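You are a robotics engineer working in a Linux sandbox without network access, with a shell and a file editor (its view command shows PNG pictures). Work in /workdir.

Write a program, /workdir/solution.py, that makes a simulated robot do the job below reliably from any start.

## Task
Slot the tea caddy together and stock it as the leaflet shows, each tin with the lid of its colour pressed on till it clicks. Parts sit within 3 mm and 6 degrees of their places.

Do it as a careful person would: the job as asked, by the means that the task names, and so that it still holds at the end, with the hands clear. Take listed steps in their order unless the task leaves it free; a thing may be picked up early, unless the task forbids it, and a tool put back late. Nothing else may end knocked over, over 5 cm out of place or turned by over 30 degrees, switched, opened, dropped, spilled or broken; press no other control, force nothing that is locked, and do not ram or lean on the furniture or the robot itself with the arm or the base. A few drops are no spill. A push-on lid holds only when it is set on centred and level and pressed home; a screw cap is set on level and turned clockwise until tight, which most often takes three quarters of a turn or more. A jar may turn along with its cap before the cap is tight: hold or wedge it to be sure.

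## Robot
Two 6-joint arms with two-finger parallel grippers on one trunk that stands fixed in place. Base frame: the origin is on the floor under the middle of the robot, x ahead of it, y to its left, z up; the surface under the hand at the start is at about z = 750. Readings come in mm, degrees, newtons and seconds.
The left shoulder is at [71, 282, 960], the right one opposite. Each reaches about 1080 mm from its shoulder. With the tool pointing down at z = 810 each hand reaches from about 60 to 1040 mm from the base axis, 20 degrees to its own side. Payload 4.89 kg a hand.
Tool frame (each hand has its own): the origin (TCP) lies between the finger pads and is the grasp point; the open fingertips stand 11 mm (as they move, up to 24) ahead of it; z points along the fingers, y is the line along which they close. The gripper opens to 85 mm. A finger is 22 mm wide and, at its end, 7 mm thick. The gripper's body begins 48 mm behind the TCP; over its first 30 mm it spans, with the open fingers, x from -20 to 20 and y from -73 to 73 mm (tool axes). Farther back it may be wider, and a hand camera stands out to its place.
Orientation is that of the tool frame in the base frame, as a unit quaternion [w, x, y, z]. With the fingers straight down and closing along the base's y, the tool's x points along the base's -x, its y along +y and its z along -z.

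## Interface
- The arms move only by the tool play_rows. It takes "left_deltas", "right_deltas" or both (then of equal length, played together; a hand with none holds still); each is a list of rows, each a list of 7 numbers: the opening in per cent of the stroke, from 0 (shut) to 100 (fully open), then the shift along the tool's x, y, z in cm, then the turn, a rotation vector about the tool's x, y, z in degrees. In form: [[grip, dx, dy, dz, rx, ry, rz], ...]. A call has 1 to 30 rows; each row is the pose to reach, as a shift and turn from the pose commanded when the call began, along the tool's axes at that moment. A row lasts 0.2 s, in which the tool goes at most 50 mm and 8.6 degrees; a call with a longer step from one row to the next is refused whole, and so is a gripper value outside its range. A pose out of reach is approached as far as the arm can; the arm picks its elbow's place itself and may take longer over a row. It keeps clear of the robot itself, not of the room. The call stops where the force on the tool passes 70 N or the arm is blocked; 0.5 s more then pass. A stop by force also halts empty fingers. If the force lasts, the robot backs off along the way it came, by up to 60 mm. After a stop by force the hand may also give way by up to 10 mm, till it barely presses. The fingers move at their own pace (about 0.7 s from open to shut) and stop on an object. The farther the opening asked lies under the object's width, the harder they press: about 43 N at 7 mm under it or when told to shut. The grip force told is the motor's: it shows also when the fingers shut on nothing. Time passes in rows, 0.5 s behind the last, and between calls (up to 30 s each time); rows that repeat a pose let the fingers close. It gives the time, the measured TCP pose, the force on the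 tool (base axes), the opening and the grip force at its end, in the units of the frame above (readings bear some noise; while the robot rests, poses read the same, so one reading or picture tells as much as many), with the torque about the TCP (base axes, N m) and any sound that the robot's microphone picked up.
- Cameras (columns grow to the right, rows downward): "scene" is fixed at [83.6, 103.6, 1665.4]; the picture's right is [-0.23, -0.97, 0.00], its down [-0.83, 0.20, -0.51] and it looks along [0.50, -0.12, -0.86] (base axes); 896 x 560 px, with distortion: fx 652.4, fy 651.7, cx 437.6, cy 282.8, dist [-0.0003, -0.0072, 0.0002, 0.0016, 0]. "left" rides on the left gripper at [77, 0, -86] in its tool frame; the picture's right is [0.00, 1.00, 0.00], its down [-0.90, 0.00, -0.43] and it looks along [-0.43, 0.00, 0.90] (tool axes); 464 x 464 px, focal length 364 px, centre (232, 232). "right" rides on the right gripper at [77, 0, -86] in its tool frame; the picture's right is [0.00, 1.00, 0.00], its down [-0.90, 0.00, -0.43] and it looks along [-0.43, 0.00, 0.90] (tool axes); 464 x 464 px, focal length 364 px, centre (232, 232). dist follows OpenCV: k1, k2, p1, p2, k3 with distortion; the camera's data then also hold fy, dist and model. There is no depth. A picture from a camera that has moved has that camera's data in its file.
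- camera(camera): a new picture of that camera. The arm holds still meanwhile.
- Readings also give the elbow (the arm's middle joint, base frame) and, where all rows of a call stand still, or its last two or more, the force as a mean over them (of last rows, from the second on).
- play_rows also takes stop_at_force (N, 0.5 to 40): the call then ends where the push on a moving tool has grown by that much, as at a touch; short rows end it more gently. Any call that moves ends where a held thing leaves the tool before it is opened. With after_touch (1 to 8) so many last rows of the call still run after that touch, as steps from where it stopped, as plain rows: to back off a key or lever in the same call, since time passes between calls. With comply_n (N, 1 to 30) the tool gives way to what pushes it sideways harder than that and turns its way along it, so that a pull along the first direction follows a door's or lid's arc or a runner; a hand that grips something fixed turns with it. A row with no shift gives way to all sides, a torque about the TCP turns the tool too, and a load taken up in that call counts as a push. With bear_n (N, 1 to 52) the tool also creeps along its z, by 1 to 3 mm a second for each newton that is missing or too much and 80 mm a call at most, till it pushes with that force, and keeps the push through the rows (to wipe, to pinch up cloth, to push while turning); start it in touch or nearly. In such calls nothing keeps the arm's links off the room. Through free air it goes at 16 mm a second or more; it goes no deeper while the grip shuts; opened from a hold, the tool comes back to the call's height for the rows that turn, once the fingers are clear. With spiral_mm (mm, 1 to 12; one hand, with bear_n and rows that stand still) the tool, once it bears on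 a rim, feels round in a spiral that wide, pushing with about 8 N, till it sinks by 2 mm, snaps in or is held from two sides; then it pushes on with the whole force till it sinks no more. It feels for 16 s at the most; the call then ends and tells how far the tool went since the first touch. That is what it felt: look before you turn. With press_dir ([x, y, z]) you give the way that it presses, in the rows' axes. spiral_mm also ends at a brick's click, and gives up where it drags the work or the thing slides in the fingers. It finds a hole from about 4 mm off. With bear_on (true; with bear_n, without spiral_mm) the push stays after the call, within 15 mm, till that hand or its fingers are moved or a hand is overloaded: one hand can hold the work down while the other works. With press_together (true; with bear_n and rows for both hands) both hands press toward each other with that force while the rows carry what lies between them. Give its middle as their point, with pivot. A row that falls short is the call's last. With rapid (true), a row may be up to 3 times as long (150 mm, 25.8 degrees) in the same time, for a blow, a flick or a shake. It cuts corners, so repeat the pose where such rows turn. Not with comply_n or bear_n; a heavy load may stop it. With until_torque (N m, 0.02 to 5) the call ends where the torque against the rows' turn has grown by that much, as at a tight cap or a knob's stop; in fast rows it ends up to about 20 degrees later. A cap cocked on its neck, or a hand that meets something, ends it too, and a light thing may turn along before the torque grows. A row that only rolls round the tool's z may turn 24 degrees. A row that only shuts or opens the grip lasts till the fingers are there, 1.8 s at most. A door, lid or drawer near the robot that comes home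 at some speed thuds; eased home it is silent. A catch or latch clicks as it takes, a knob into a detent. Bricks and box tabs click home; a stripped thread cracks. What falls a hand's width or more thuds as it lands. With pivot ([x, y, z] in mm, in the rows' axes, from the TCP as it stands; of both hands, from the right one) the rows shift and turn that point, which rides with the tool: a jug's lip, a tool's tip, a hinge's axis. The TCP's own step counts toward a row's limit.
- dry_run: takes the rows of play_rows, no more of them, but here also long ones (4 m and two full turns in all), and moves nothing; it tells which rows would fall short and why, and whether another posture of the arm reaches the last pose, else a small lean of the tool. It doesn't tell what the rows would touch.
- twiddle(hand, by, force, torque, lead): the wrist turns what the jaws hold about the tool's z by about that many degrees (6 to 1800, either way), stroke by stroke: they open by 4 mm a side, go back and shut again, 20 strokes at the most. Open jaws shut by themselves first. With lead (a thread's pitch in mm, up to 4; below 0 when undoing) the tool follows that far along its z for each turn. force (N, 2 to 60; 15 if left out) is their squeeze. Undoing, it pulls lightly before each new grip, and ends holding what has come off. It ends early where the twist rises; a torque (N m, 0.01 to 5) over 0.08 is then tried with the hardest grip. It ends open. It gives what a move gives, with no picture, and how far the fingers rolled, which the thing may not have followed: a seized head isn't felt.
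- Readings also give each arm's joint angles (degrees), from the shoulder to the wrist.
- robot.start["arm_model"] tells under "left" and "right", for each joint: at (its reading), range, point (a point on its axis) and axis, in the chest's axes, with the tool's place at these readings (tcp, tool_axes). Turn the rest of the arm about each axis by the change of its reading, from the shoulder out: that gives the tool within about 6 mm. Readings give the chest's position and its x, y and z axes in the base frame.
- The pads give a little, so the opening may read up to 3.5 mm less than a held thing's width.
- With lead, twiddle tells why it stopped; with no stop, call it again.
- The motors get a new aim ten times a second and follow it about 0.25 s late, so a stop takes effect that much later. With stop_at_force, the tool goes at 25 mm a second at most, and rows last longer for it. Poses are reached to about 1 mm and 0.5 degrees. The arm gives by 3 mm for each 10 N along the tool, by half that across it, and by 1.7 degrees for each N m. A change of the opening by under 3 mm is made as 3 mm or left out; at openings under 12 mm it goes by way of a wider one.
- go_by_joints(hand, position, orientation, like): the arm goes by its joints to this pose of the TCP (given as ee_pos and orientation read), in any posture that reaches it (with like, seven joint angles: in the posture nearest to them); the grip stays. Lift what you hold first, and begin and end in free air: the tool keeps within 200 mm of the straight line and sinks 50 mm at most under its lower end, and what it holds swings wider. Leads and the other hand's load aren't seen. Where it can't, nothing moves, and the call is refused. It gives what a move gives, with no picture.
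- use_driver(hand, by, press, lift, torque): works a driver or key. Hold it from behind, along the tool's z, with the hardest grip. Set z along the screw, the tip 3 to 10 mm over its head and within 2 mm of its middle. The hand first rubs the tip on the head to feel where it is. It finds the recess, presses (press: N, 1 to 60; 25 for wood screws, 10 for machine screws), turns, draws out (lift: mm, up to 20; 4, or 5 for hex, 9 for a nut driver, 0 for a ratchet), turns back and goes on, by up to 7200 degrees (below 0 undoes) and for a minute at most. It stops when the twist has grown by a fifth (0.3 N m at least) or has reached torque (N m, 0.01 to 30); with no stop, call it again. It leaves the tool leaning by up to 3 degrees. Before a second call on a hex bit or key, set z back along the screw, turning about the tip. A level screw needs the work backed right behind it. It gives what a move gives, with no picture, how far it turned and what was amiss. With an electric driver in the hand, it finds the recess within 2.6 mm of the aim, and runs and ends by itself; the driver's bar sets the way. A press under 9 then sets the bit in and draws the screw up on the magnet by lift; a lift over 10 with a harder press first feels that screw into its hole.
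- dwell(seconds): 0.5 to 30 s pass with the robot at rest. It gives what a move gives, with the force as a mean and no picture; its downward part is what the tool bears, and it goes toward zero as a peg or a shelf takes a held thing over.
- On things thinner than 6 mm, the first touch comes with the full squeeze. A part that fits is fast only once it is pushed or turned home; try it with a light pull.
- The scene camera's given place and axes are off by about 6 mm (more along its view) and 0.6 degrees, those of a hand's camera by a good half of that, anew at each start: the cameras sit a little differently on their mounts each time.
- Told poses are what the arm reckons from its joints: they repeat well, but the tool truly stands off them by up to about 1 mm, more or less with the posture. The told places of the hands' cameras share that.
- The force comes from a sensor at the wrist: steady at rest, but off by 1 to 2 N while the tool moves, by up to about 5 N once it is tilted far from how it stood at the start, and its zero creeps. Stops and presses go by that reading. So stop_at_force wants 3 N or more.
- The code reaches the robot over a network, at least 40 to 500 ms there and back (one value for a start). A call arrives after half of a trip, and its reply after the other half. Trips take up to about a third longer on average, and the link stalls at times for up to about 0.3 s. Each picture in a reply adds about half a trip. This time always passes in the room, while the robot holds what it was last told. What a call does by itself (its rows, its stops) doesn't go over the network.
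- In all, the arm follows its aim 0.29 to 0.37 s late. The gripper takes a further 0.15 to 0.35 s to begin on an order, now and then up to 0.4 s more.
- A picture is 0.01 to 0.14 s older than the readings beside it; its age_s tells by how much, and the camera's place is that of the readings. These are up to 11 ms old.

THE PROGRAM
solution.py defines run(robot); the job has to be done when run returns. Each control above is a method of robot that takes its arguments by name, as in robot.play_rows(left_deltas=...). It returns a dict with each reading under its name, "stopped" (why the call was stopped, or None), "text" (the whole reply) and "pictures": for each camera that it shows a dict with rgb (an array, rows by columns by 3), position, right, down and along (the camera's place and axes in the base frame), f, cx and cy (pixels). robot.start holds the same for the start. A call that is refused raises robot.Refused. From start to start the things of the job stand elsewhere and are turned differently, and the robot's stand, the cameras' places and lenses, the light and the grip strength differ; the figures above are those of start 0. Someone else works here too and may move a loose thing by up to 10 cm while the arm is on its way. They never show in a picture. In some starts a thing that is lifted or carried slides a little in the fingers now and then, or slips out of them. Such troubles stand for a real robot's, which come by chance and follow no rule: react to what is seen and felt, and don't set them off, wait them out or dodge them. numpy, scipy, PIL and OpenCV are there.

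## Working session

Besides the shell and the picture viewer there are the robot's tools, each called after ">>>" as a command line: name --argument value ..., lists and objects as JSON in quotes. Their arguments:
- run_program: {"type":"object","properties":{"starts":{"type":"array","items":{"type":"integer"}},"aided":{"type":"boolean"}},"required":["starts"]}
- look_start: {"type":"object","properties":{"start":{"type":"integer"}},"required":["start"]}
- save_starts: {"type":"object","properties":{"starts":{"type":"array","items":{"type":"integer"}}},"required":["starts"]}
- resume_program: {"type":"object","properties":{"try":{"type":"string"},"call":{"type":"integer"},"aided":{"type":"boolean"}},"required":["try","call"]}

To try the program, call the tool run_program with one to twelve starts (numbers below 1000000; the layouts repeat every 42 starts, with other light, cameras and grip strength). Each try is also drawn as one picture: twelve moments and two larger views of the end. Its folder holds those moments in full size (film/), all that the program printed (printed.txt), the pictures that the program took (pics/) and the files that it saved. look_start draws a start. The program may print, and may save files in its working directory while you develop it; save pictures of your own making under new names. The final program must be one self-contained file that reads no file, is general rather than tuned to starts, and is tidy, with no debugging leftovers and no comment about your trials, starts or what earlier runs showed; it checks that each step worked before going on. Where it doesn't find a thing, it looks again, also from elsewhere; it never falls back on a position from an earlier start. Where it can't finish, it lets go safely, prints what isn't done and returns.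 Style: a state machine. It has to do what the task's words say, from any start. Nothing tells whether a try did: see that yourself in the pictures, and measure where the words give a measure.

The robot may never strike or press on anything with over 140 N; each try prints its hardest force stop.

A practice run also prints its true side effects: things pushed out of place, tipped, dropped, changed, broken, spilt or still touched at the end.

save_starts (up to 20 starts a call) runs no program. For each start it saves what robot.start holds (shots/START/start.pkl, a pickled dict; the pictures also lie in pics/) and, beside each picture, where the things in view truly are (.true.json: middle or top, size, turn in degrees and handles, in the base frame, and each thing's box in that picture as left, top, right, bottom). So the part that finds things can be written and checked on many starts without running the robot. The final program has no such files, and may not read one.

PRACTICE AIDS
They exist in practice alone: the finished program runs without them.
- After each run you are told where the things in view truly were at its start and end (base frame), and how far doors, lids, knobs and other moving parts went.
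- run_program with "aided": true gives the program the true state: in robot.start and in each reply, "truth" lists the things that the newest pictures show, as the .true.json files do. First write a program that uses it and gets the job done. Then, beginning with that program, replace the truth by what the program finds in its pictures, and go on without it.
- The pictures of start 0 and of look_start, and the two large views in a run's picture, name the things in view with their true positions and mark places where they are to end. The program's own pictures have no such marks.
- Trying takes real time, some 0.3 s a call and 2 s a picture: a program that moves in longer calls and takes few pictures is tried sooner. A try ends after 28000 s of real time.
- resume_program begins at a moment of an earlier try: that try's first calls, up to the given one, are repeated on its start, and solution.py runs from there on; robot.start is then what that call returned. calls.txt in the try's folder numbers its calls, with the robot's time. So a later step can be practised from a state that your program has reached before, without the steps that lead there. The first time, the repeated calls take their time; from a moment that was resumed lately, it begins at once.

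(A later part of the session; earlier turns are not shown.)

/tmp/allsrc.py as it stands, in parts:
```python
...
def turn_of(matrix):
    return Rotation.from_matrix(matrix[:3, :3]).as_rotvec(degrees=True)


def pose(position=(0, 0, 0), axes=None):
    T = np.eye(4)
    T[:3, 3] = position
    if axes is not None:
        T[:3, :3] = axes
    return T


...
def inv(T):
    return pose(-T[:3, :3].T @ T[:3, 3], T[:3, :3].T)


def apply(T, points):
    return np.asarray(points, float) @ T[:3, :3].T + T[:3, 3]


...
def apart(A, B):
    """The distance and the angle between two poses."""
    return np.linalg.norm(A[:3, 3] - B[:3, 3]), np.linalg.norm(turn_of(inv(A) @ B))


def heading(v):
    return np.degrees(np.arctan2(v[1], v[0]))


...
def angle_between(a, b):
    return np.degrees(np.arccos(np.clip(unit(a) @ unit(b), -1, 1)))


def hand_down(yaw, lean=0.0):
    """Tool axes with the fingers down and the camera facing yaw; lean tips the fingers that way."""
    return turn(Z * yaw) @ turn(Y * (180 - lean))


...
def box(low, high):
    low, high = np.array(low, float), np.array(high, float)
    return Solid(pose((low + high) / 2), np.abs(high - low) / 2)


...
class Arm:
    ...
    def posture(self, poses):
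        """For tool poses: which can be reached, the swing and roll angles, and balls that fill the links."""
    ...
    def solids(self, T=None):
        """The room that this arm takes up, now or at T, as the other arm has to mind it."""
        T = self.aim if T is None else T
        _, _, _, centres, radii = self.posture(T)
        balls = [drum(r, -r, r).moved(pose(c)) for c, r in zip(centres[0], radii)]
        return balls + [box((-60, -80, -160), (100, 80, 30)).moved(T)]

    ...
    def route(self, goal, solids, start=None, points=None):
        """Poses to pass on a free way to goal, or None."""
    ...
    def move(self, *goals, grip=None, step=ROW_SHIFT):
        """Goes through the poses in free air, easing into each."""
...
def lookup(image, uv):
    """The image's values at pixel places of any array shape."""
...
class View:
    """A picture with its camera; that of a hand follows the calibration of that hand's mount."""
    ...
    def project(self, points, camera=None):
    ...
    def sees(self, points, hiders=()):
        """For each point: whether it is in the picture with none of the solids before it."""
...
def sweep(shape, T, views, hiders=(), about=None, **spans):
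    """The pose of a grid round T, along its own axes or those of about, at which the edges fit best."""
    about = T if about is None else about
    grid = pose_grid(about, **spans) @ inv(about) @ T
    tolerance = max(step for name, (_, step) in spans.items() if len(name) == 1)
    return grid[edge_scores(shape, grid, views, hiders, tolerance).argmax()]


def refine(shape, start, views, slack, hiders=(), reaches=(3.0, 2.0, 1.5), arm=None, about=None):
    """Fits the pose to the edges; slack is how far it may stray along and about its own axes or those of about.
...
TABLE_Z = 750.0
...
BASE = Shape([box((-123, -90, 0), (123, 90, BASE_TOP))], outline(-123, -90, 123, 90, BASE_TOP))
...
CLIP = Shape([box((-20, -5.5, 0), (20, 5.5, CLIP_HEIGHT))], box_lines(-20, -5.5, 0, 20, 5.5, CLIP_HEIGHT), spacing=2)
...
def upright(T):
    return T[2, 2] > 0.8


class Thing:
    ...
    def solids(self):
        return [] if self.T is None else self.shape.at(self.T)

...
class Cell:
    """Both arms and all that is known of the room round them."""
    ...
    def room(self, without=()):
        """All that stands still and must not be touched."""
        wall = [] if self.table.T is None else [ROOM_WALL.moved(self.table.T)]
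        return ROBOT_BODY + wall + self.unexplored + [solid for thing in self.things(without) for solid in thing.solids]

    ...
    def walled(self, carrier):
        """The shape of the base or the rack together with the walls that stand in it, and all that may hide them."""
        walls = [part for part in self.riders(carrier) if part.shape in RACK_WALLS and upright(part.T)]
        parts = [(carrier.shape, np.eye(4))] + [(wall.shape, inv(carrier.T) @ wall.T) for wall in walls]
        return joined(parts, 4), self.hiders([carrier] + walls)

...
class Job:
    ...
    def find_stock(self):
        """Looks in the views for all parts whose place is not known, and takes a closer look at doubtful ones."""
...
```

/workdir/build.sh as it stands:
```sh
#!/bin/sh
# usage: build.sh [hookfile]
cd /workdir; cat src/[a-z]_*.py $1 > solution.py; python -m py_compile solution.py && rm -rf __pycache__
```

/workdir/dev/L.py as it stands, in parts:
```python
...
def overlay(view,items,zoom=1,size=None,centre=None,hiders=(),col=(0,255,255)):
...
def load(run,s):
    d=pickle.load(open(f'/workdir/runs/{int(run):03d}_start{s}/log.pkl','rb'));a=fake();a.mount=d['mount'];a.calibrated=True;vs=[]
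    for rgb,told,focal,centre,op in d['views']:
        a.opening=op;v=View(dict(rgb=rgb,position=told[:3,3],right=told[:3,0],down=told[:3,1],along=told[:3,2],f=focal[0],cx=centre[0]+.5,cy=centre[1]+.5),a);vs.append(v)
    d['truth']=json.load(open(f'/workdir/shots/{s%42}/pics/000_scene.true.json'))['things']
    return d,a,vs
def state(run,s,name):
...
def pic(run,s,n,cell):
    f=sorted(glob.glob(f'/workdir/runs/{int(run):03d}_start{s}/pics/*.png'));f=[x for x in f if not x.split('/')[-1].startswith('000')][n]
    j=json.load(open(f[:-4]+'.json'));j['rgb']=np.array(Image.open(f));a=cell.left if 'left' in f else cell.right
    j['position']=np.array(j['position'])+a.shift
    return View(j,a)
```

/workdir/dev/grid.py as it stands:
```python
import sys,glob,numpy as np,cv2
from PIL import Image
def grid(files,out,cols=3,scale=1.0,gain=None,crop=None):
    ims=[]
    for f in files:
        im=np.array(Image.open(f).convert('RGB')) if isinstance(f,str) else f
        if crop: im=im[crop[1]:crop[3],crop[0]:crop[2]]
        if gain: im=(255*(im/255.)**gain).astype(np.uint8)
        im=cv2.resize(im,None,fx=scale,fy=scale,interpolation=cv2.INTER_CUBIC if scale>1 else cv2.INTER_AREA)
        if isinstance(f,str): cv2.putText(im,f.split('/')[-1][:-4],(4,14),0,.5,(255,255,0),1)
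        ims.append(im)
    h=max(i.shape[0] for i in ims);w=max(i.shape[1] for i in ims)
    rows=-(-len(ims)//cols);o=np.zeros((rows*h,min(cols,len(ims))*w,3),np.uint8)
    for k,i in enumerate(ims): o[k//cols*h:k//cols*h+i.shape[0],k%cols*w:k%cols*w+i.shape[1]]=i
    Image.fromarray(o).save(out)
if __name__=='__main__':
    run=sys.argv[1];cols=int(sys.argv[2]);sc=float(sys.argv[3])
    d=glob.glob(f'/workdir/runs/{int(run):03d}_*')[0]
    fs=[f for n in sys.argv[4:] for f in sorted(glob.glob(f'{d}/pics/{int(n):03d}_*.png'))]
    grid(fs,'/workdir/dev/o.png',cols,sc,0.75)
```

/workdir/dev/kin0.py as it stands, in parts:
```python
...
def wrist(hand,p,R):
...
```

```bash
cd /workdir && cat >> dev/L.py <<'EOF'
def picn(run,s,n,cell):
    f=glob.glob(f'/workdir/runs/{int(run):03d}_start{s}/pics/{n:03d}_*.png')[0]
    j=json.load(open(f[:-4]+'.json'));j['rgb']=np.array(Image.open(f));a=cell.left if 'left' in f else cell.right
    j['position']=np.array(j['position'])+a.shift
    return View(j,a)
def calls(run,s,lo=0,hi=9999):
    return [(int(x.split('/')[-1][:3]),x.split('/')[-1][4]) for x in sorted(glob.glob(f'/workdir/runs/{int(run):03d}_start{s}/pics/*.png')) if lo<=int(x.split('/')[-1][:3])<=hi]
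def sheet(ims,cols=3,f='/workdir/dev/o.png'):
    ims=list(ims)
    while len(ims)%cols: ims.append(ims[0]*0)
    Image.fromarray(np.vstack([np.hstack(ims[i:i+cols]) for i in range(0,len(ims),cols)])).save(f)
EOF
cat > dev/t30.py <<'EOF'
exec(open('/workdir/dev/L.py').read())
j=state(15,20,'364');c=j.cell;c.left.opening
print(calls(15,20,340,370))
print(c.base.T[:3,3],heading(c.base.T[:3,0]),[ (p.name,p.T[:3,3]) for p in c.parts[5:7]])
ims=[]
for n,h in calls(15,20,345,368):
    v=picn(15,20,n,c)
    sh,hid=c.walled(c.base)
    print(n,refine(sh,c.base.T,[v],(1,1,0,0,0,.4),hid,(4,2.5,1.5))[1], v.eye)
    ims.append(overlay(v,[(sh,c.base.T)],1,hiders=hid))
sheet(ims)
EOF
cd dev && python t30.py
```

```text
[(341, 'l'), (344, 'l'), (354, 'l'), (357, 'l'), (360, 'l'), (362, 'l'), (368, 'l')]
[346.85 359.22 748.58] -2.5918398233912874 [('short wall', array([314.89, 360.33, 754.67])), ('short wall', array([244.67, 364.3 , 758.11]))]
354 0.37628865979381443 [ 173.27  365.85 1064.5 ]
357 0.3975409836065574 [ 381.19  361.92 1037.11]
360 0.47668393782383417 [ 175.54  383.49 1063.81]
362 0.576271186440678 [ 244.33  327.44 1004.  ]
368 0.431924882629108 [ 246.58  375.59 1025.82]
```

View /workdir/dev/o.png

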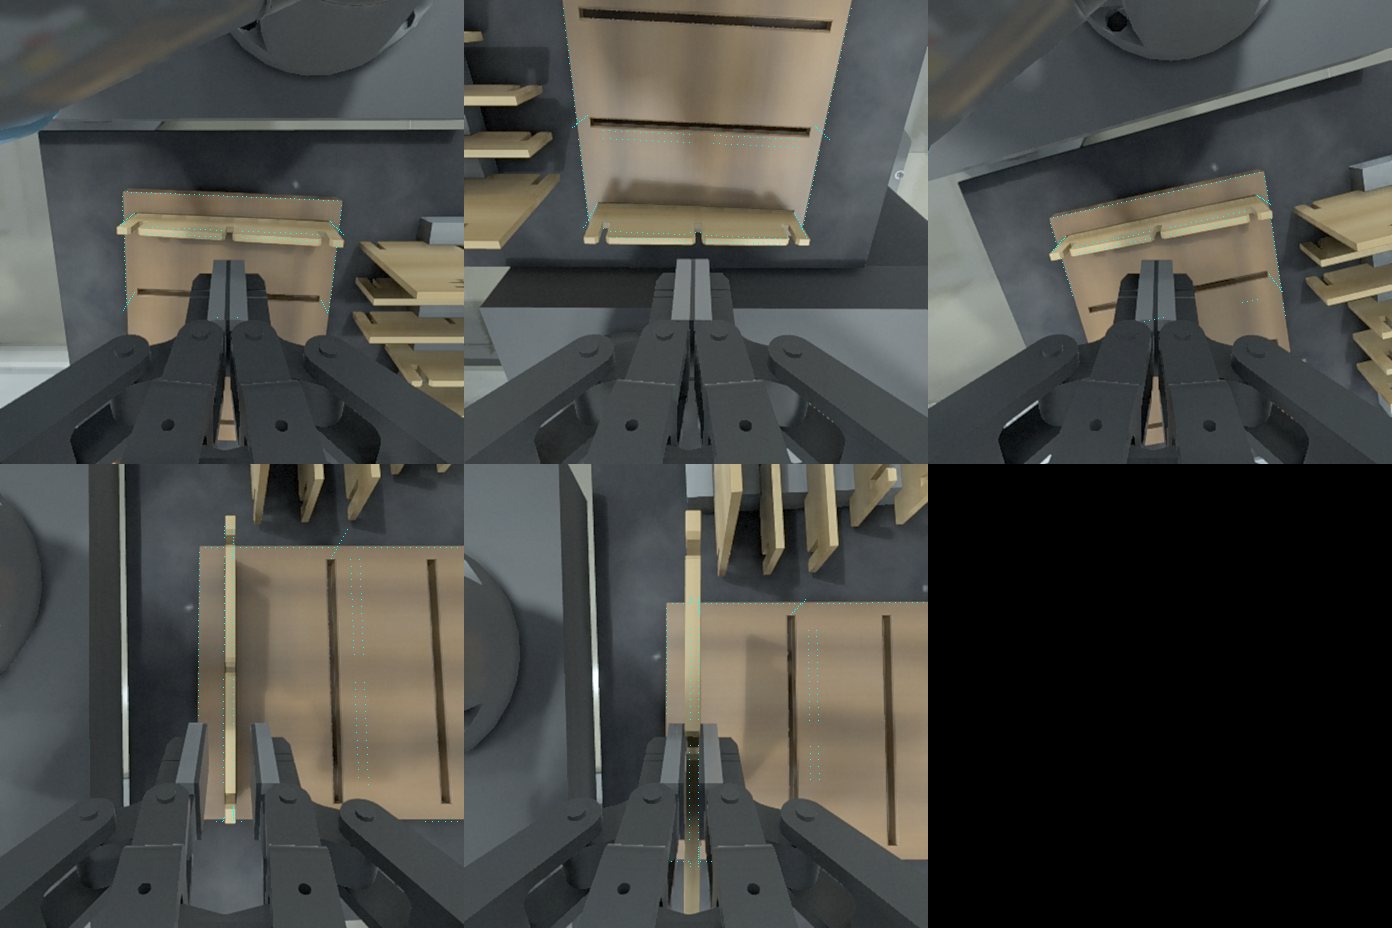

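```bash
cd /workdir && cat > dev/t30.py <<'EOF'
exec(open('/workdir/dev/L.py').read())
j=state(15,20,'364');c=j.cell;c.left.opening
print(c.base.T[:3,3],heading(c.base.T[:3,0]),[ (p.name,p.T[:3,3]) for p in c.parts[5:7]])
ims=[];vs=[]
for n in range(64,70):
    v=pic(15,20,n,c);vs.append(v)
    sh,hid=c.walled(c.base)
    print(n,refine(sh,c.base.T,[v],(1,1,0,0,0,.4),hid,(4,2.5,1.5))[1], v.eye)
    ims.append(overlay(v,[(sh,c.base.T)],1,hiders=hid))
sheet(ims)
views=vs[3:]
T = sweep(sh, c.base.T, views[:2], hid, x=(114, 6), y=(114, 6), rz=(30, 2.5));print(apart(T,c.base.T))
T = sweep(sh, T, views, hid, x=(6, 1.5), y=(6, 1.5), rz=(2.4, 0.6));print(apart(T,c.base.T))
T, support = refine(sh, T, views, (5, 5, 0, 0, 0, 2), hid, (4, 3, 2, 1.5));print(apart(T,c.base.T),support)
EOF
cd dev && python t30.py
```

```text
[346.85 359.22 748.58] -2.5918398233912874 [('short wall', array([314.89, 360.33, 754.67])), ('short wall', array([244.67, 364.3 , 758.11]))]
64 0.5578947368421052 [316.96 438.16 998.17]
65 0.5055762081784386 [ 180.7   396.5  1032.73]
66 0.532967032967033 [ 451.82  359.53 1027.3 ]
67 0.5489130434782609 [ 462.77  356.71 1182.1 ]
68 0.6991869918699187 [ 504.79  514.64 1138.72]
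69 0.7181208053691275 [ 349.78  581.59 1137.91]
(np.float64(1.6077746776921858e-13), np.float64(4.367590059409693e-16))
(np.float64(3.389515469857389), np.float64(4.001014672204652e-16))
(np.float64(5.1036263467555685), np.float64(0.6901614594977441)) 0.22145804676753783
```

View /workdir/dev/o.png

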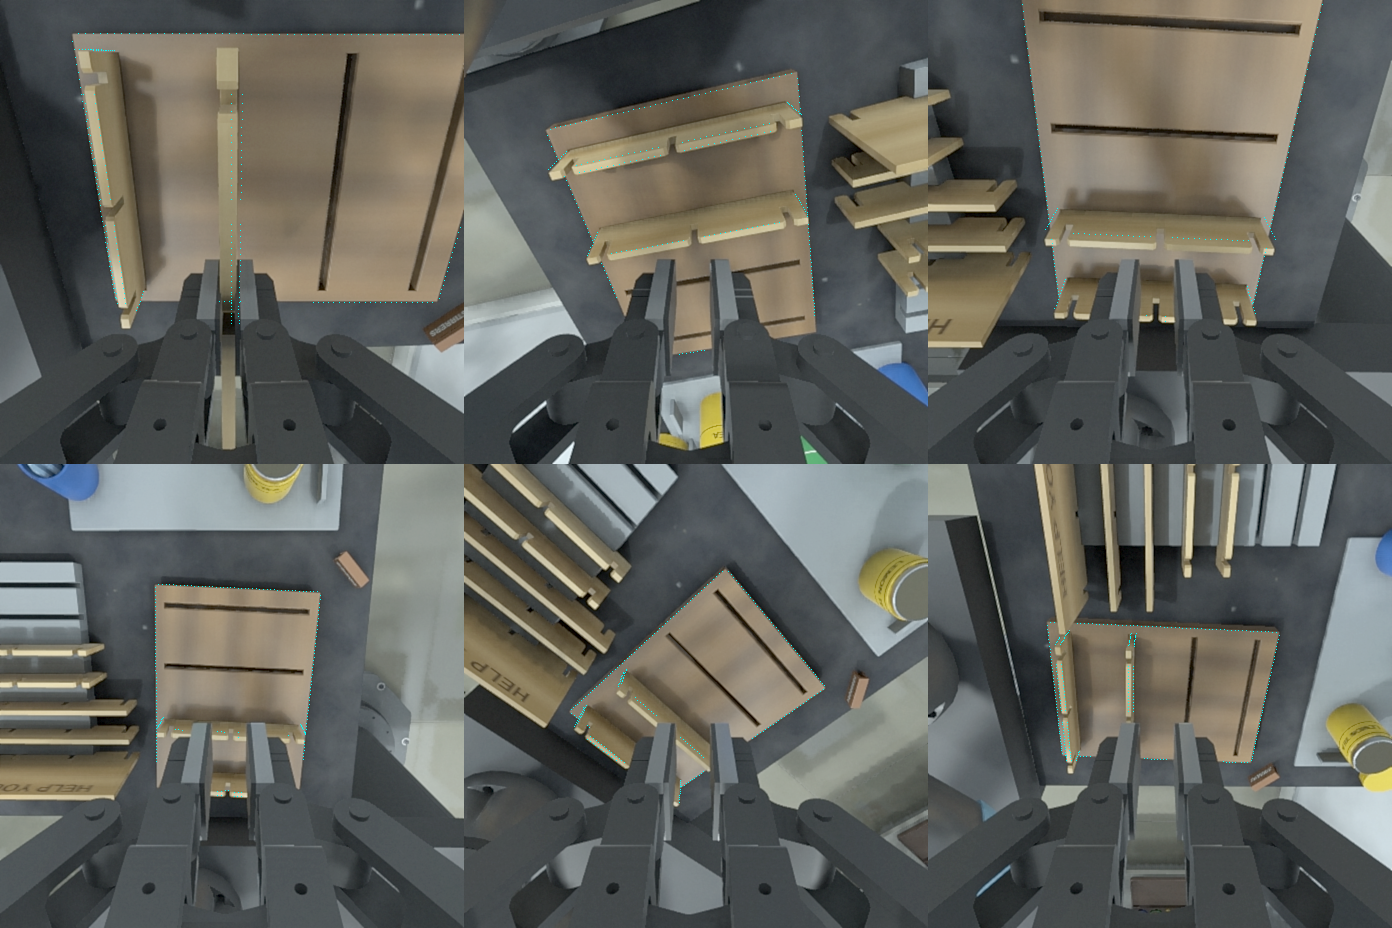

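```bash
cd /workdir && grep -n -B8 -A12 "calibrate right" runs/015_start19/log.txt | cut -c1-160; ls runs/015_start19 | grep -E "state_(1[6-9]|2[0-2])"; ls runs/015_start12 | grep -E "state_(1[6-9]|2[0-5])"; ls runs/015_start12/pics | grep png | sed -n 50,82p | tr '\n' ' '
```

```text
94-   feel 22 True 0.1 [-0.2, 0.1, 0.1]
95-   fit tall wall 1  0.94 [1.0, 0.3]
96-   error [0.7, 0.3, 0.3] True
97-sight white name clip call 174 pic 50 t 343 
98-   fit white name clip 1  0.77 [0.3, 0.1]
99-   fit white name clip 2  0.7 [0.2, 0.0]
100-   slot 0 0.165
101-   slot 21.0 None
102:   calibrate right [-1.3, 0.5, 5.8, -0.1, 0.0, -0.1] [1.5, -1.9, 16.6]
103-   plan right STOPOVER 16.6 lean 35 open 51.0
104-   fit white name clip 1  0.93 [20.4, 0.7]
105-recover white name clip call 201 pic 59 t 400 the white name clip is no longer where it was
106-   feel 25 False 1.0 [-0.6, 1.6, -1.9]
107-sight white name clip call 203 pic 59 t 404 
108-   fit white name clip 1  0.74 [0.4, 0.1]
109-   fit white name clip 2  0.72 [0.3, 0.1]
110-   slot 0 0.171
111-   slot 21.0 None
112-   plan right STOPOVER 10.6 lean 35 open 51.0
113-   fit white name clip 1  0.84 [19.8, 9.3]
114-recover white name clip call 217 pic 62 t 442 the white name clip is no longer where it was
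state_163_carry.pkl
state_172_check.pkl
state_174_sight.pkl
state_179_choose.pkl
state_201_recover.pkl
state_203_sight.pkl
state_211_choose.pkl
state_217_recover.pkl
state_219_sight.pkl
state_227_choose.pkl
state_162_carry.pkl
state_170_check.pkl
state_172_sight.pkl
state_175_choose.pkl
state_196_carry.pkl
state_204_carry.pkl
state_212_carry.pkl
state_220_carry.pkl
state_227_check.pkl
state_227_sight.pkl
state_232_choose.pkl
state_240_carry.pkl
state_249_check.pkl
190_left.png 192_left.png 198_left.png 207_left.png 210_left.png 215_right.png 219_right.png 221_right.png 223_right.png 225_right.png 228_right.png 230_right.png 235_right.png 238_right.png 240_right.png 242_right.png 244_right.png 246_right.png 248_right.png 250_right.png 253_right.png 255_right.png 257_right.png 259_right.png 261_right.png 272_left.png 278_right.png 283_right.png 293_right.png 295_right.png 300_left.png 303_left.png 305_left.png 
```

```bash
cd /workdir && cat > dev/t31.py <<'EOF'
exec(open('/workdir/dev/L.py').read())
ims=[]
for s,st,n0 in ((12,'175',51),(19,'179',52)):
    j=state(15,s,st);c=j.cell;a=c.right
    print(s,c.base.T[:3,3],heading(c.base.T[:3,0]),c.left.mount,np.median(c.left.offsets,0),np.median(a.offsets,0))
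    vs=[pic(15,s,n,c) for n in range(n0,n0+6)]
    sh,hid=c.walled(c.base)
    for v in vs: ims.append(overlay(v,[(sh,c.base.T)],1,hiders=hid))
    for name,shape,hiders in (('base',BASE,c.hiders([c.base])),('walled',sh,hid)):
      for reaches in ((12,8,5,3,2,1.5),(6,4,3,2,1.5)):
        a.mount=np.zeros(6)
        T,sup=refine(shape,c.base.T,vs,(8,8,3,.1,.1,3),hiders,reaches,a)
        print(name,reaches,a.mount,c.base.T[:3,3]-T[:3,3],heading(T[:3,0])-heading(c.base.T[:3,0]),sup)
    a.mount=np.zeros(6)
sheet(ims,4)
EOF
cd dev && python t31.py
```

```text
12 [478.08 -40.78 749.24] -37.68187871505158 [-3.45 -1.93 -2.37 -0.19 -0.33 -0.14] [ 1.43  0.27 -0.09] [-0.   -0.1   0.05]
base (12, 8, 5, 3, 2, 1.5) [ 0.93 -0.4  -3.85 -0.45 -0.91  1.23] [-0.52  1.86  0.02] -2.081611691435377 0.9714912280701754
base (6, 4, 3, 2, 1.5) [-0.85 -0.39 -2.61  0.03 -0.08 -0.82] [ 1.06  0.18 -0.3 ] 0.10619727838334825 0.9978213507625272
walled (12, 8, 5, 3, 2, 1.5) [-0.87 -0.83 -1.99 -0.03 -0.08 -0.8 ] [1.31 0.46 0.28] 0.03794041834765949 0.9150266265339199
walled (6, 4, 3, 2, 1.5) [-0.87 -0.83 -1.99 -0.03 -0.08 -0.8 ] [1.31 0.46 0.28] 0.038202387986032704 0.9150266265339199
19 [500.7   -3.83 749.01] -44.000383581689206 [ 1.26  0.   -5.3   0.12  0.21 -0.07] [ 0.32 -1.56 -0.19] [-0.3   0.2  -0.05]
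base (12, 8, 5, 3, 2, 1.5) [-1.35  0.5   5.76 -0.05  0.02 -0.07] [ 1.47 -1.92 16.55] -0.10930456997776616 0.7969348659003831
base (6, 4, 3, 2, 1.5) [-1.37 -0.56 -9.39 -0.42 -0.12 -0.15] [ 1.38 -0.52  1.77] -0.10785952861922965 0.6823104693140795
walled (12, 8, 5, 3, 2, 1.5) [ 0.65  1.91  6.48 -0.52 -0.03 -0.17] [ 0.81 -1.2  -0.41] -0.0847300825238051 0.8819747416762342
walled (6, 4, 3, 2, 1.5) [ 0.24 -3.78  6.54 -0.69 -0.11 -0.21] [ 1.33 -0.62  0.1 ] -0.10484277698698463 0.6165259073270942
```

View /workdir/dev/o.png

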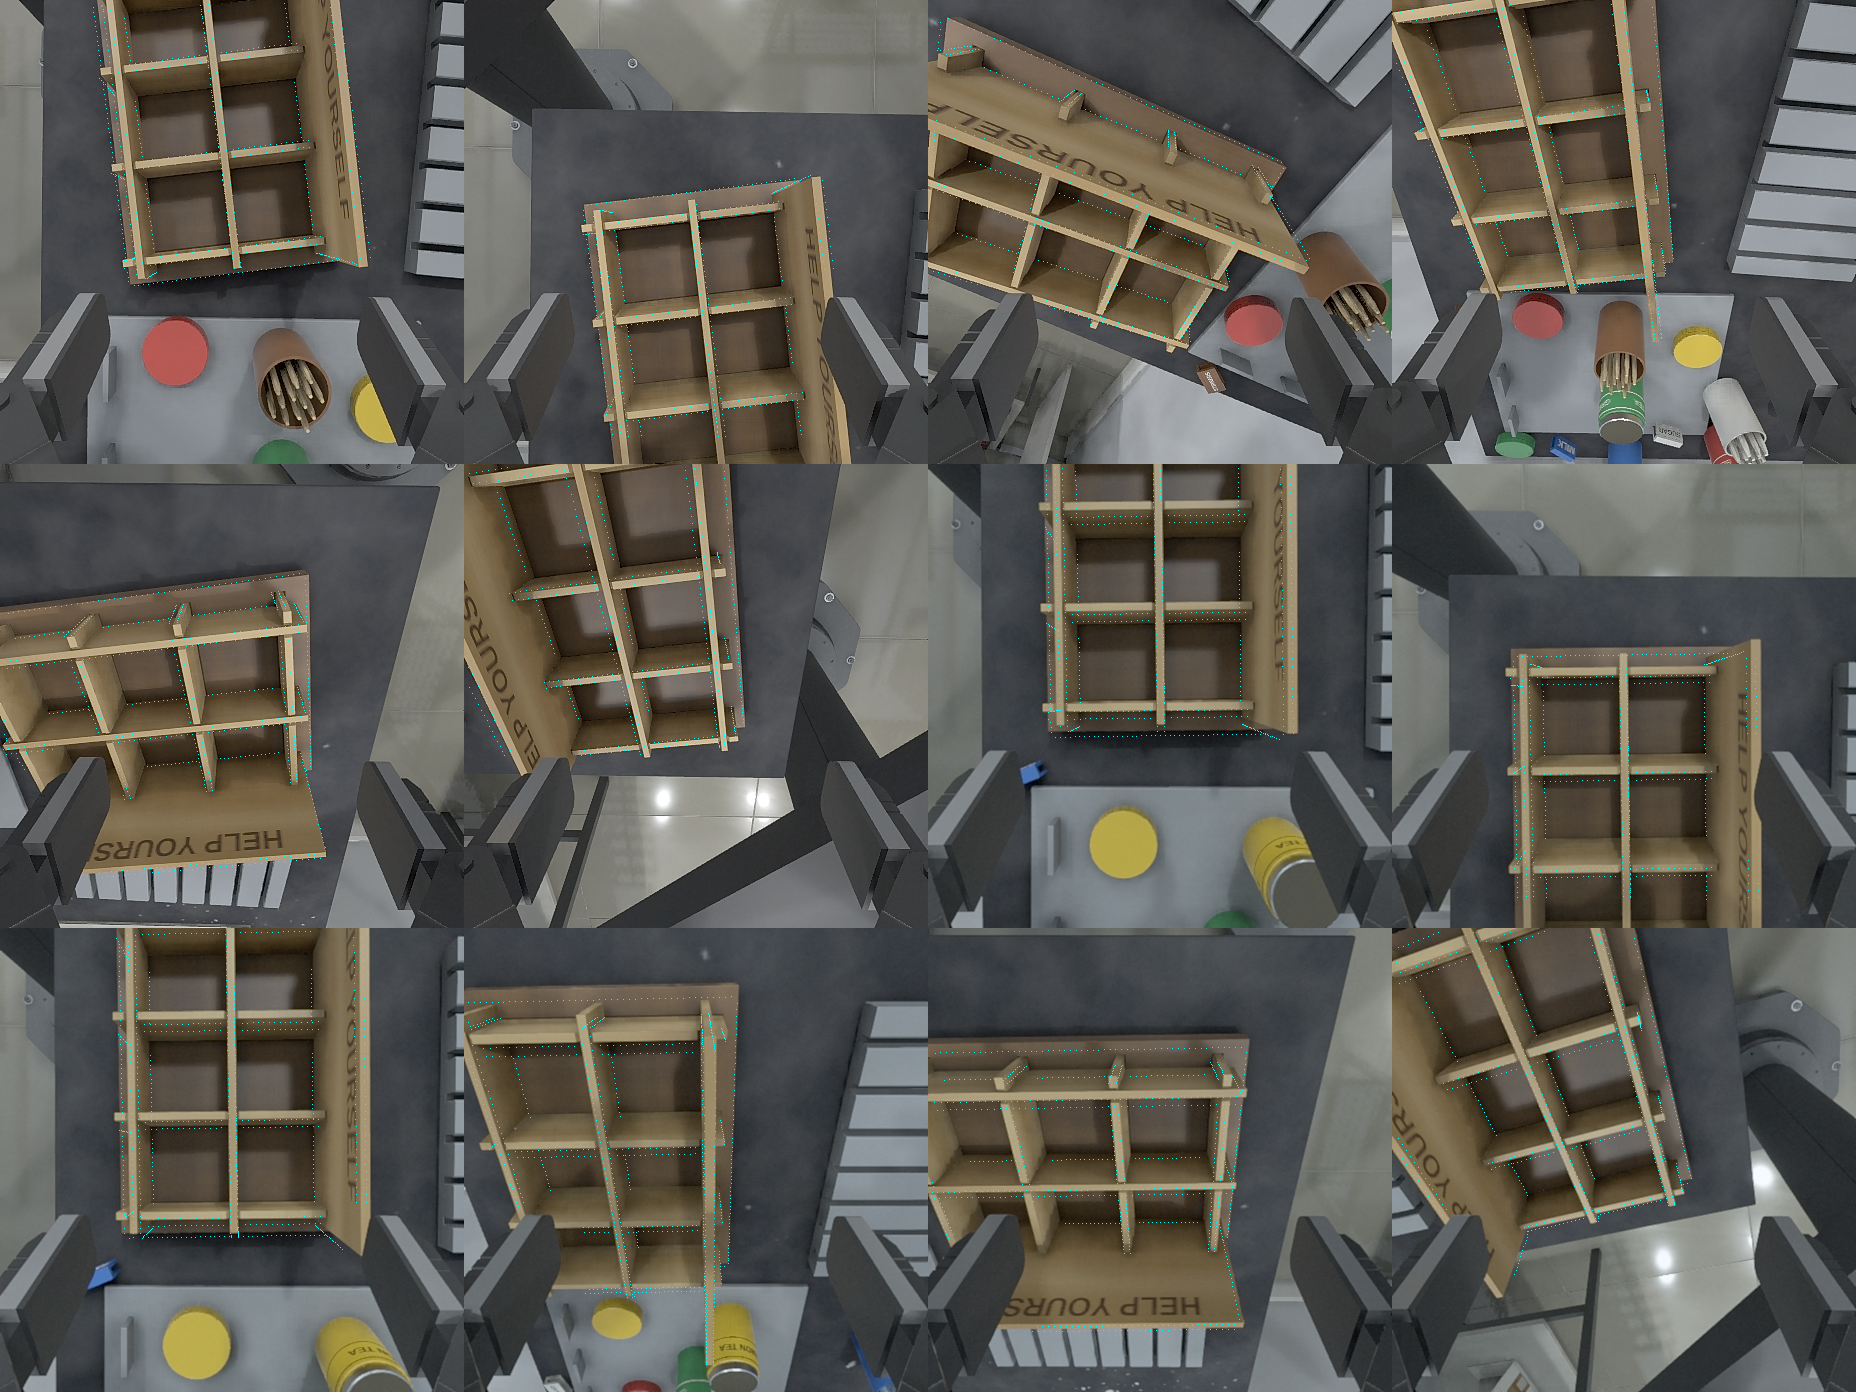

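```bash
cd /workdir && cat > dev/t32.py <<'EOF'
exec(open('/workdir/dev/L.py').read())
ims=[]
for s in (12,19):
  seen=0
  for f in sorted(glob.glob(f'/workdir/runs/015_start{s}/state_*_choose.pkl')):
    j=state(15,s,f);c=j.cell;t=j.thing
    if t.shape is not CLIP: continue
    seen+=1
    if s==19 and seen>2: break
    for v in j.views[:2]:
        im=overlay(v,[(CLIP,t.T)],2,200,t.middle).copy();cv2.putText(im,f'{s} {f[-14:-11]}',(3,12),0,.45,(255,255,0));ims.append(im)
sheet(ims[:24],8)
EOF
cd dev && python t32.py
```

```text
(no output)
```

View /workdir/dev/o.png

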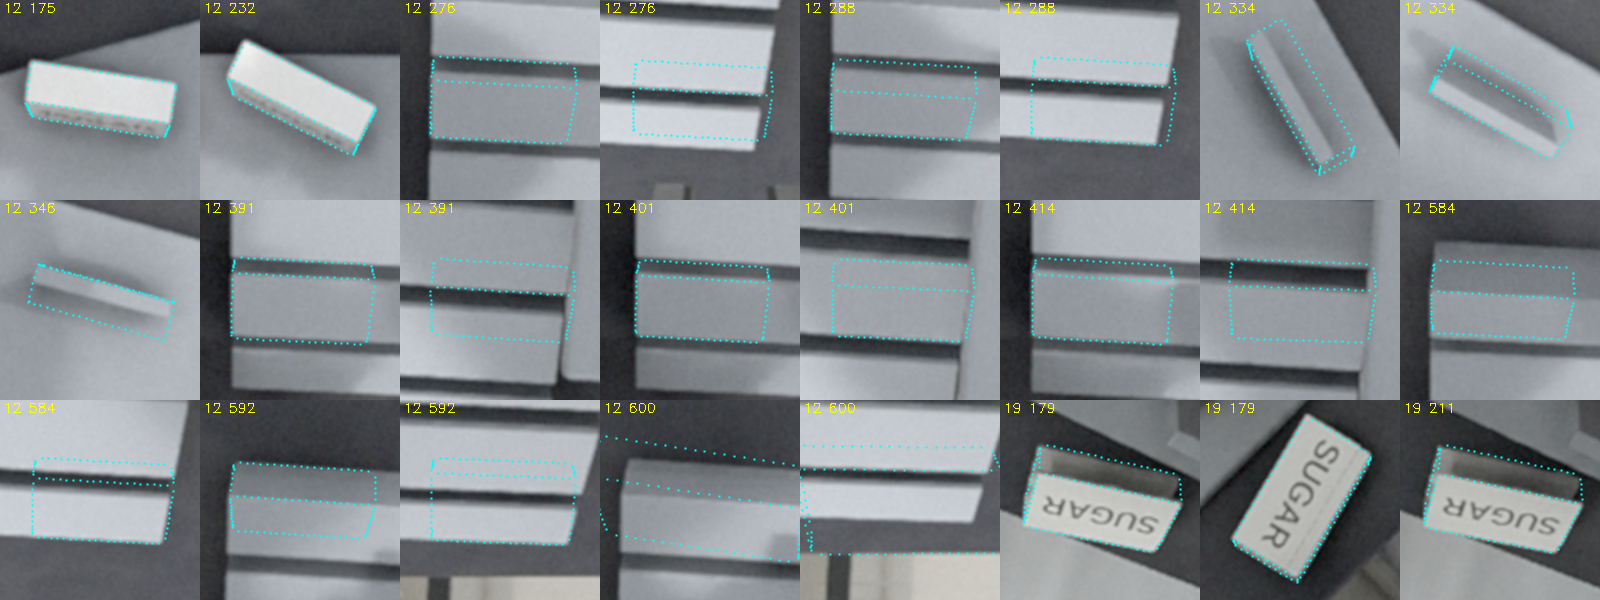

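```bash
cd /workdir && cat dev/t23.py; ls runs | tail -20; cat > dev/t33.py <<'EOF'
exec(open('/workdir/dev/L.py').read())
def lettering(clip, views, hiders):
    x, z = np.meshgrid(np.linspace(-15, 15, 41), np.linspace(7, 14, 4))
    found = []
    for view, side in itertools.product(views, (1, -1)):
        points = apply(clip, np.stack([x, side * 5.5 + 0 * x, z], -1))
        ang=angle_between(side * clip[:3, 1], view.eye - points[0, 20])
        if ang < 80 and view.sees(points.reshape(-1, 3), hiders).mean() > 0.9:
            grey = lookup(view.smooth, view.project(points)).sum(2)
            wiggle = np.abs(ndimage.gaussian_filter1d(grey,1,axis=1) - ndimage.gaussian_filter1d(grey, 5,axis=1)) / (grey.mean() + 30)
            found.append((int(ang),int(np.linalg.norm(view.eye-points[0,20])),int(1000*np.median(wiggle))))
    return found
for s in (12,19):
  seen=0
  for f in sorted(glob.glob(f'/workdir/runs/015_start{s}/state_*_choose.pkl')):
    j=state(15,s,f);c=j.cell;t=j.thing
    if t.shape is not CLIP: continue
    seen+=1
    if s==19 and seen>2: break
    print(s,f[-14:-11],lettering(t.T,j.views,c.hiders([t,c.tray,c.rack])))
for f in sorted(glob.glob('/workdir/runs/014_start*/state_*find_stock.pkl'))+sorted(glob.glob('/workdir/runs/015_start*/state_0[0-3]*find_stock.pkl')):
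    s=int(f.split('start')[1].split('/')[0]);j=state(0,0,f);c=j.cell
    try: w=state(0,0,f'/workdir/dev/worlds/w{s}.pkl')
    except Exception as e: print(s,e);continue
    w=w.cell if hasattr(w,'cell') else w
    for t in w.parts:
        if t.shape is CLIP and t.T is not None: print(s,t.colour,upright(t.T),lettering(t.T,j.views,w.hiders([t])))
    print('   fins',[max([x[2] for x in lettering(fin.T@pose((0,0,-5)),j.views,[])]+[0]) for fin in c.tray.solids[1:]])
EOF
cd dev && python t33.py 2>&1 | cut -c1-220
```

```text
from L import *
import resource
def test(f):
    s=int(f.split('start')[1].split('/')[0]);j=state(0,0,f);c=j.cell;t0=time.time();out=[]
    tr=json.load(open(f'/workdir/shots/{s%42}/pics/000_scene.true.json'))['things'];off=c.base.T[:3,3]+10*Z-tr[0]['centre']
    for p in c.parts[7:]:
        T,m=c.find(p,j.views);p.T=T if m>SEEN else None
        t=[o for o in tr if o['name']==p.name.replace(' tin',' tea tin')]
        e=np.linalg.norm(apply(T,Z*{TIN:37,POT:44,CLIP:10.5,LID:7}[p.shape])-off-t[0]['centre']) if t and T is not None else 0
        if m<.72 or e>3: out.append(f'{p.name} {m:.2f} e{e:.1f}')
    Saver=None
    pickle.dump((c.base.T,c.table.T,c.tray.T,c.rack.T,c.leaflet.T,[p.T for p in c.parts[7:]]),open(f'/workdir/dev/worlds/w{s}.pkl','wb'))
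    print(s,*out,f'{time.time()-t0:.0f}s',resource.getrusage(0).ru_maxrss//1000,'MB',sep=' | ',flush=True)
for a in sys.argv[1:]:
    for d in sorted(glob.glob(f'/workdir/runs/{a}*')):
        fs=sorted(glob.glob(d+'/state_*find_stock.pkl'))
        if fs: test(fs[0])
012_start17
012_start19
012_start22
012_start29
012_start6
012_start9
013_start0
014_start10
014_start11
014_start12
014_start14
014_start15
014_start20
014_start4
014_start5
014_start7
014_start8
015_start12
015_start19
015_start20
12 175 [(78, 217, 18)]
12 232 [(79, 217, 13)]
12 276 [(39, 203, 2), (50, 219, 2), (26, 210, 4)]
12 288 [(54, 205, 2), (38, 210, 2), (38, 210, 3)]
12 334 [(77, 210, 12)]
12 346 []
12 391 [(26, 207, 2), (50, 212, 6)]
12 401 [(27, 222, 3), (46, 214, 2)]
12 414 [(28, 216, 2), (46, 214, 2)]
12 584 [(55, 214, 2), (34, 210, 2), (24, 212, 2)]
12 592 [(62, 215, 4), (25, 207, 5)]
12 600 [(58, 200, 9), (34, 210, 5)]
19 179 [(45, 207, 48), (14, 210, 47)]
19 211 [(45, 207, 46), (14, 209, 47)]
10 'numpy.ndarray' object has no attribute 'cell'
11 'numpy.ndarray' object has no attribute 'cell'
12 'numpy.ndarray' object has no attribute 'cell'
14 'numpy.ndarray' object has no attribute 'cell'
15 'numpy.ndarray' object has no attribute 'cell'
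15 'numpy.ndarray' object has no attribute 'cell'
20 'numpy.ndarray' object has no attribute 'cell'
20 'numpy.ndarray' object has no attribute 'cell'
4 'numpy.ndarray' object has no attribute 'cell'
4 'numpy.ndarray' object has no attribute 'cell'
5 'numpy.ndarray' object has no attribute 'cell'
7 'numpy.ndarray' object has no attribute 'cell'
8 'numpy.ndarray' object has no attribute 'cell'
12 'numpy.ndarray' object has no attribute 'cell'
19 'numpy.ndarray' object has no attribute 'cell'
20 'numpy.ndarray' object has no attribute 'cell'
```

```bash
cd /workdir/dev && python - <<'EOF'
s=open('t33.py').read()
a=s.index("for s in (12,19):");b=s.index("for f in sorted(glob.glob('/workdir/runs/014")
s=s[:a]+'''
done=set()
for f in sorted(glob.glob('/workdir/runs/014_start*/state_*find_stock.pkl'))+sorted(glob.glob('/workdir/runs/015_start19/state_0[0-3]*find_stock.pkl')):
    s=int(f.split('start')[1].split('/')[0])
    if s in done: continue
    done.add(s);j=state(0,0,f);c=j.cell
    w=pickle.load(open(f'/workdir/dev/worlds/w{s}.pkl','rb'))
    for p,T in zip(c.parts[7:],w[5]): p.T=T
    for t in c.parts:
        if t.shape is CLIP and t.T is not None: print(s,t.colour,upright(t.T),apply(inv(c.table.T),t.middle).round(),sorted(lettering(t.T,j.views,c.hiders([t,c.tray])))[:4])
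    print('   fins',[sorted(lettering(fin.T@pose((0,0,-5)),j.views,[]),key=lambda x:-x[2])[:1] for fin in c.tray.solids[1:]])
'''
open('t33.py','w').write(s)
EOF
python t33.py 2>&1 | cut -c1-200
```

```text
10 white True [601. 449.  10.] []
10 brown True [372. 393.  10.] [(67, 359, 25), (69, 410, 28), (70, 399, 53), (74, 480, 19)]
10 blue True [652. 116.  11.] [(59, 446, 86), (62, 457, 72)]
   fins [[(73, 481, 29)], [(75, 550, 27)], [(65, 440, 6)]]
11 white True [225. 278.  11.] [(41, 410, 16), (69, 347, 15), (69, 507, 11), (72, 496, 18)]
11 brown True [527.  67.  16.] [(61, 424, 27), (61, 430, 28)]
11 blue True [470. 145.  16.] [(30, 523, 37)]
   fins [[(77, 345, 19)], [(76, 559, 14)], [(64, 441, 12)]]
12 white True [601. 277.  16.] [(59, 378, 18), (70, 408, 10), (72, 386, 11)]
12 brown False [404.  24.   6.] [(5, 381, 14), (19, 394, 10), (27, 533, 15), (30, 544, 18)]
12 blue True [650. 127.  10.] [(57, 443, 55), (58, 454, 39)]
   fins [[(73, 343, 12)], [(63, 423, 7)], [(64, 442, 7)]]
14 white False [452.  23.   6.] [(10, 385, 26), (15, 383, 28), (59, 533, 14)]
14 brown True [454. 150.  17.] [(32, 503, 31), (60, 552, 11), (78, 375, 28)]
14 blue True [560. 372.  11.] [(63, 379, 70), (66, 364, 57), (67, 413, 56), (75, 385, 42)]
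   fins [[(76, 481, 18)], [(63, 422, 9)], [(64, 440, 9)]]
15 white True [655. 288.  11.] [(59, 413, 21), (61, 434, 17), (63, 438, 17), (70, 410, 14)]
15 brown True [556. 303.  16.] [(62, 417, 51), (78, 396, 18)]
15 blue True [501.  47.  15.] []
   fins [[(75, 482, 22)], [(64, 421, 225)], [(65, 439, 10)]]
20 white True [656.  30.  10.] [(76, 495, 16)]
20 brown True [318.  29.  11.] [(49, 395, 20), (66, 519, 14), (68, 516, 27)]
20 blue True [507. 134.  16.] [(66, 401, 39), (70, 401, 38)]
   fins [[(63, 420, 6)], [(63, 422, 4)], [(65, 440, 4)]]
4 white False [538.  22.   5.] [(12, 377, 33), (20, 404, 40), (62, 583, 19)]
4 brown True [238. 275.  10.] [(58, 461, 34), (62, 386, 33), (66, 433, 38), (69, 333, 29)]
4 blue True [449. 145.  17.] [(67, 397, 50), (74, 393, 35), (78, 386, 25)]
   fins [[(72, 465, 23)], [(74, 532, 25)], [(64, 441, 15)]]
5 white True [459. 398.  10.] [(32, 545, 20), (37, 542, 16), (75, 351, 13)]
5 brown False [486.  31.   5.] [(12, 377, 17), (13, 390, 18), (31, 444, 24)]
5 blue True [560. 287.  16.] [(74, 395, 26), (78, 375, 33)]
   fins [[(72, 499, 20)], [(63, 423, 10)], [(64, 441, 8)]]
7 white False [458.  34.   5.] [(9, 384, 26), (24, 293, 55), (29, 437, 33), (52, 437, 21)]
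7 brown True [598. 130.  16.] [(69, 423, 10), (71, 488, 18)]
7 blue True [547.  32.  11.] []
   fins [[(74, 486, 29)], [(64, 417, 11)], [(71, 491, 10)]]
8 white True [598. 384.  11.] [(38, 656, 17), (73, 384, 18), (75, 432, 16), (78, 400, 22)]
8 brown True [450. 510.  11.] []
8 blue True [504.  48.  16.] [(61, 434, 63)]
   fins [[(75, 484, 17)], [(64, 421, 5)], [(65, 440, 7)]]
19 white False [560.  25.   8.] [(10, 376, 19), (20, 409, 20)]
19 brown True [613. 463.   8.] [(64, 465, 25), (65, 515, 12), (69, 428, 25)]
19 blue True [350.  37.  11.] [(63, 416, 58), (68, 451, 34), (77, 520, 41)]
   fins [[(73, 479, 25)], [(58, 429, 5)], [(59, 439, 9)]]
```

```bash
cd /workdir/dev && cat > t34.py <<'EOF'
exec(open('/workdir/dev/L.py').read())
done=set()
def chroma(v,pts,hid):
    pts=pts[v.sees(pts,hid)]
    if len(pts)<5: return None
    p=lookup(v.smooth,v.project(pts));m=np.median(p,0)
    return int(1000*np.median((p[:,0]-p[:,2])/p.sum(1))),int(m.mean())
for f in sorted(glob.glob('/workdir/runs/014_start*/state_*find_stock.pkl'))+sorted(glob.glob('/workdir/runs/015_start19/state_0[0-3]*find_stock.pkl')):
    s=int(f.split('start')[1].split('/')[0])
    if s in done: continue
    done.add(s);j=state(0,0,f);c=j.cell
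    w=pickle.load(open(f'/workdir/dev/worlds/w{s}.pkl','rb'))
    for p,T in zip(c.parts[7:],w[5]): p.T=T
    t=[p for p in c.parts if p.name=='white name clip'][0]
    x,y=np.meshgrid(np.linspace(-16,16,9),np.linspace(-3,3,3))
    top=apply(t.T,np.stack([x,y,21+0*x],-1).reshape(-1,3)) if upright(t.T) else apply(t.T,np.stack([x,5.5*np.sign(t.T[2,1])+0*x,10.5+2.5*y],-1).reshape(-1,3))
    x,y=np.meshgrid(np.linspace(-120,120,25),np.linspace(-110,135,25));tray=apply(c.tray.T,np.stack([x,y,6+0*x],-1).reshape(-1,3))
    x,y=np.meshgrid(np.linspace(-15,15,9),[0]);fin=np.vstack([apply(f.T,np.stack([x,y,13.2+0*x],-1).reshape(-1,3)) for f in c.tray.solids[1:]])
    x,y=np.meshgrid(np.arange(-119,120,34),np.linspace(-50,50,9));rack=apply(c.rack.T,np.stack([x,y,22+0*x],-1).reshape(-1,3))
    print(s)
    for name,pts,hid in (('clip',top,c.hiders([t])),('tray',tray,c.hiders([c.tray])),('fin',fin,c.hiders([c.tray])),('rack',rack,c.hiders([c.rack]))):
        print('  ',name,[r for r in (chroma(v,pts,hid) for v in j.views[8:]) if r][:6])
EOF
python t34.py 2>&1 | cut -c1-160
```

```text
10
   clip [(-11, 182), (-12, 170), (-11, 185), (-9, 177)]
   tray [(-45, 116), (-45, 98), (-46, 96), (-46, 93), (-45, 97), (-44, 91)]
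   fin [(-46, 109), (-49, 103), (-46, 107)]
   rack [(-39, 54), (-34, 54), (-38, 52), (-19, 48), (7, 33), (-26, 73)]
11
   clip [(30, 172), (40, 174)]
   tray [(3, 97), (4, 96), (6, 97), (5, 101), (4, 101), (6, 100)]
   fin [(3, 115), (5, 101), (3, 110), (6, 106)]
   rack [(18, 52), (19, 53), (36, 50), (62, 34), (26, 71)]
12
   clip [(0, 235), (0, 214), (-1, 209), (-2, 179)]
   tray [(-34, 140), (-35, 130), (-32, 113), (-35, 134), (-30, 107), (-28, 107)]
   fin [(-36, 149), (-29, 165), (-30, 171)]
   rack [(-21, 62), (-6, 59), (18, 44), (-7, 73)]
14
   clip [(-2, 132), (0, 138), (2, 158)]
   tray [(-30, 102), (-29, 94), (-29, 94), (-29, 91), (-27, 79), (-23, 73)]
   fin [(-32, 103), (-32, 96), (-30, 99)]
   rack [(-14, 47), (-8, 44), (3, 42), (20, 32), (-4, 71)]
15
   clip [(-9, 192), (-11, 171), (-8, 210), (-12, 127)]
   tray [(-37, 105), (-39, 94), (-39, 101), (-39, 100), (-41, 78), (-44, 103)]
   fin [(-42, 113), (-39, 120), (-41, 141)]
   rack [(-34, 57), (-22, 47), (17, 34), (-22, 75)]
20
   clip [(-27, 178), (-24, 236)]
   tray [(-56, 132), (-57, 109), (-58, 115), (-57, 126), (-60, 125), (-61, 87)]
   fin [(-51, 143), (-54, 124), (-49, 160)]
   rack [(-53, 63), (-51, 70), (-36, 54), (-18, 38), (-40, 105)]
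4
   clip [(-11, 171), (-10, 186), (-8, 193)]
   tray [(-45, 91), (-44, 98), (-45, 86), (-44, 86), (-44, 68), (-44, 61)]
   fin [(-47, 97), (-46, 103), (-44, 115)]
   rack [(-29, 50), (-42, 52), (-35, 47), (-10, 43), (3, 30), (-17, 57)]
5
   clip [(15, 168), (15, 184), (15, 158), (15, 167), (14, 167)]
   tray [(-15, 94), (-14, 86), (-14, 93), (-14, 98), (-17, 71), (-17, 92)]
   fin [(-14, 93), (-13, 92), (-15, 117)]
   rack [(-10, 44), (10, 44), (56, 30), (5, 68)]
7
   clip [(19, 167), (24, 152), (24, 184)]
   tray [(-2, 98), (-4, 75), (-3, 66), (-1, 99), (-6, 69), (-2, 85)]
   fin [(-10, 105), (-11, 82), (-7, 78), (-5, 123)]
   rack [(14, 48), (9, 44), (54, 25), (62, 27), (26, 49)]
8
   clip [(-9, 201), (-10, 192), (-9, 191)]
   tray [(-39, 110), (-38, 106), (-39, 107), (-40, 109), (-42, 99), (-43, 97)]
   fin [(-38, 110), (-38, 108), (-37, 123)]
   rack [(-37, 55), (-37, 54), (-20, 49), (12, 30), (-21, 81)]
19
   clip [(9, 167), (9, 164), (9, 192)]
   tray [(-15, 96), (-15, 98), (-16, 90), (-16, 93), (-16, 67), (-19, 92)]
   fin [(-22, 102), (-21, 111), (-20, 117)]
   rack [(-13, 50), (13, 51), (36, 30), (2, 69)]
```

```bash
cd /workdir && cat > dev/exp_dry.py <<'EOF'

import pickle
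def run(robot):
    cell = Cell(robot); arm = cell.left; cell.unexplored=[box((160,-500,0),(1500,900,TABLE_Z+130))]
    rng = np.random.default_rng(1); out = []
    for yaw in (90, -90, 180, 0):
        home = pose((400, 340, 960), hand_down(yaw))
        way = arm.route(home, cell.room() + cell.right.solids())
        if way is None: print('no way', yaw); continue
        arm.move(*way)
        n = 0
        while n < 45:
            T = pose((rng.uniform(200, 380), rng.uniform(230, 620), rng.uniform(790, 930)), hand_down(yaw + rng.uniform(-15, 15), rng.uniform(-48, 48)))
            ok, swing, roll, c, r = arm.posture(T)
            first = c[0, 15] * 2 / 3 + c[0, 16] / 3 - arm.shoulder
            span = np.linalg.norm(first); wrist = T[:3, 3] - 242 * T[:3, 2] - arm.shoulder
            if not (115 < span < 200 and abs(roll[0]) < 165 and np.hypot(*wrist[:2]) > 150): continue
            n += 1
            D = inv(arm.aim) @ T
            try: t = robot.dry_run(left_deltas=[[20, *map(float, D[:3, 3] / 10), *map(float, turn_of(D))]])['text']
            except robot.Refused as e: t = 'REFUSED ' + str(e)
            out.append((T, t))
    pickle.dump(out, open('dry.pkl', 'wb'))
    print(out[0][1][:300])
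EOF
./build.sh dev/exp_dry.py
```

```text
(no output)
```

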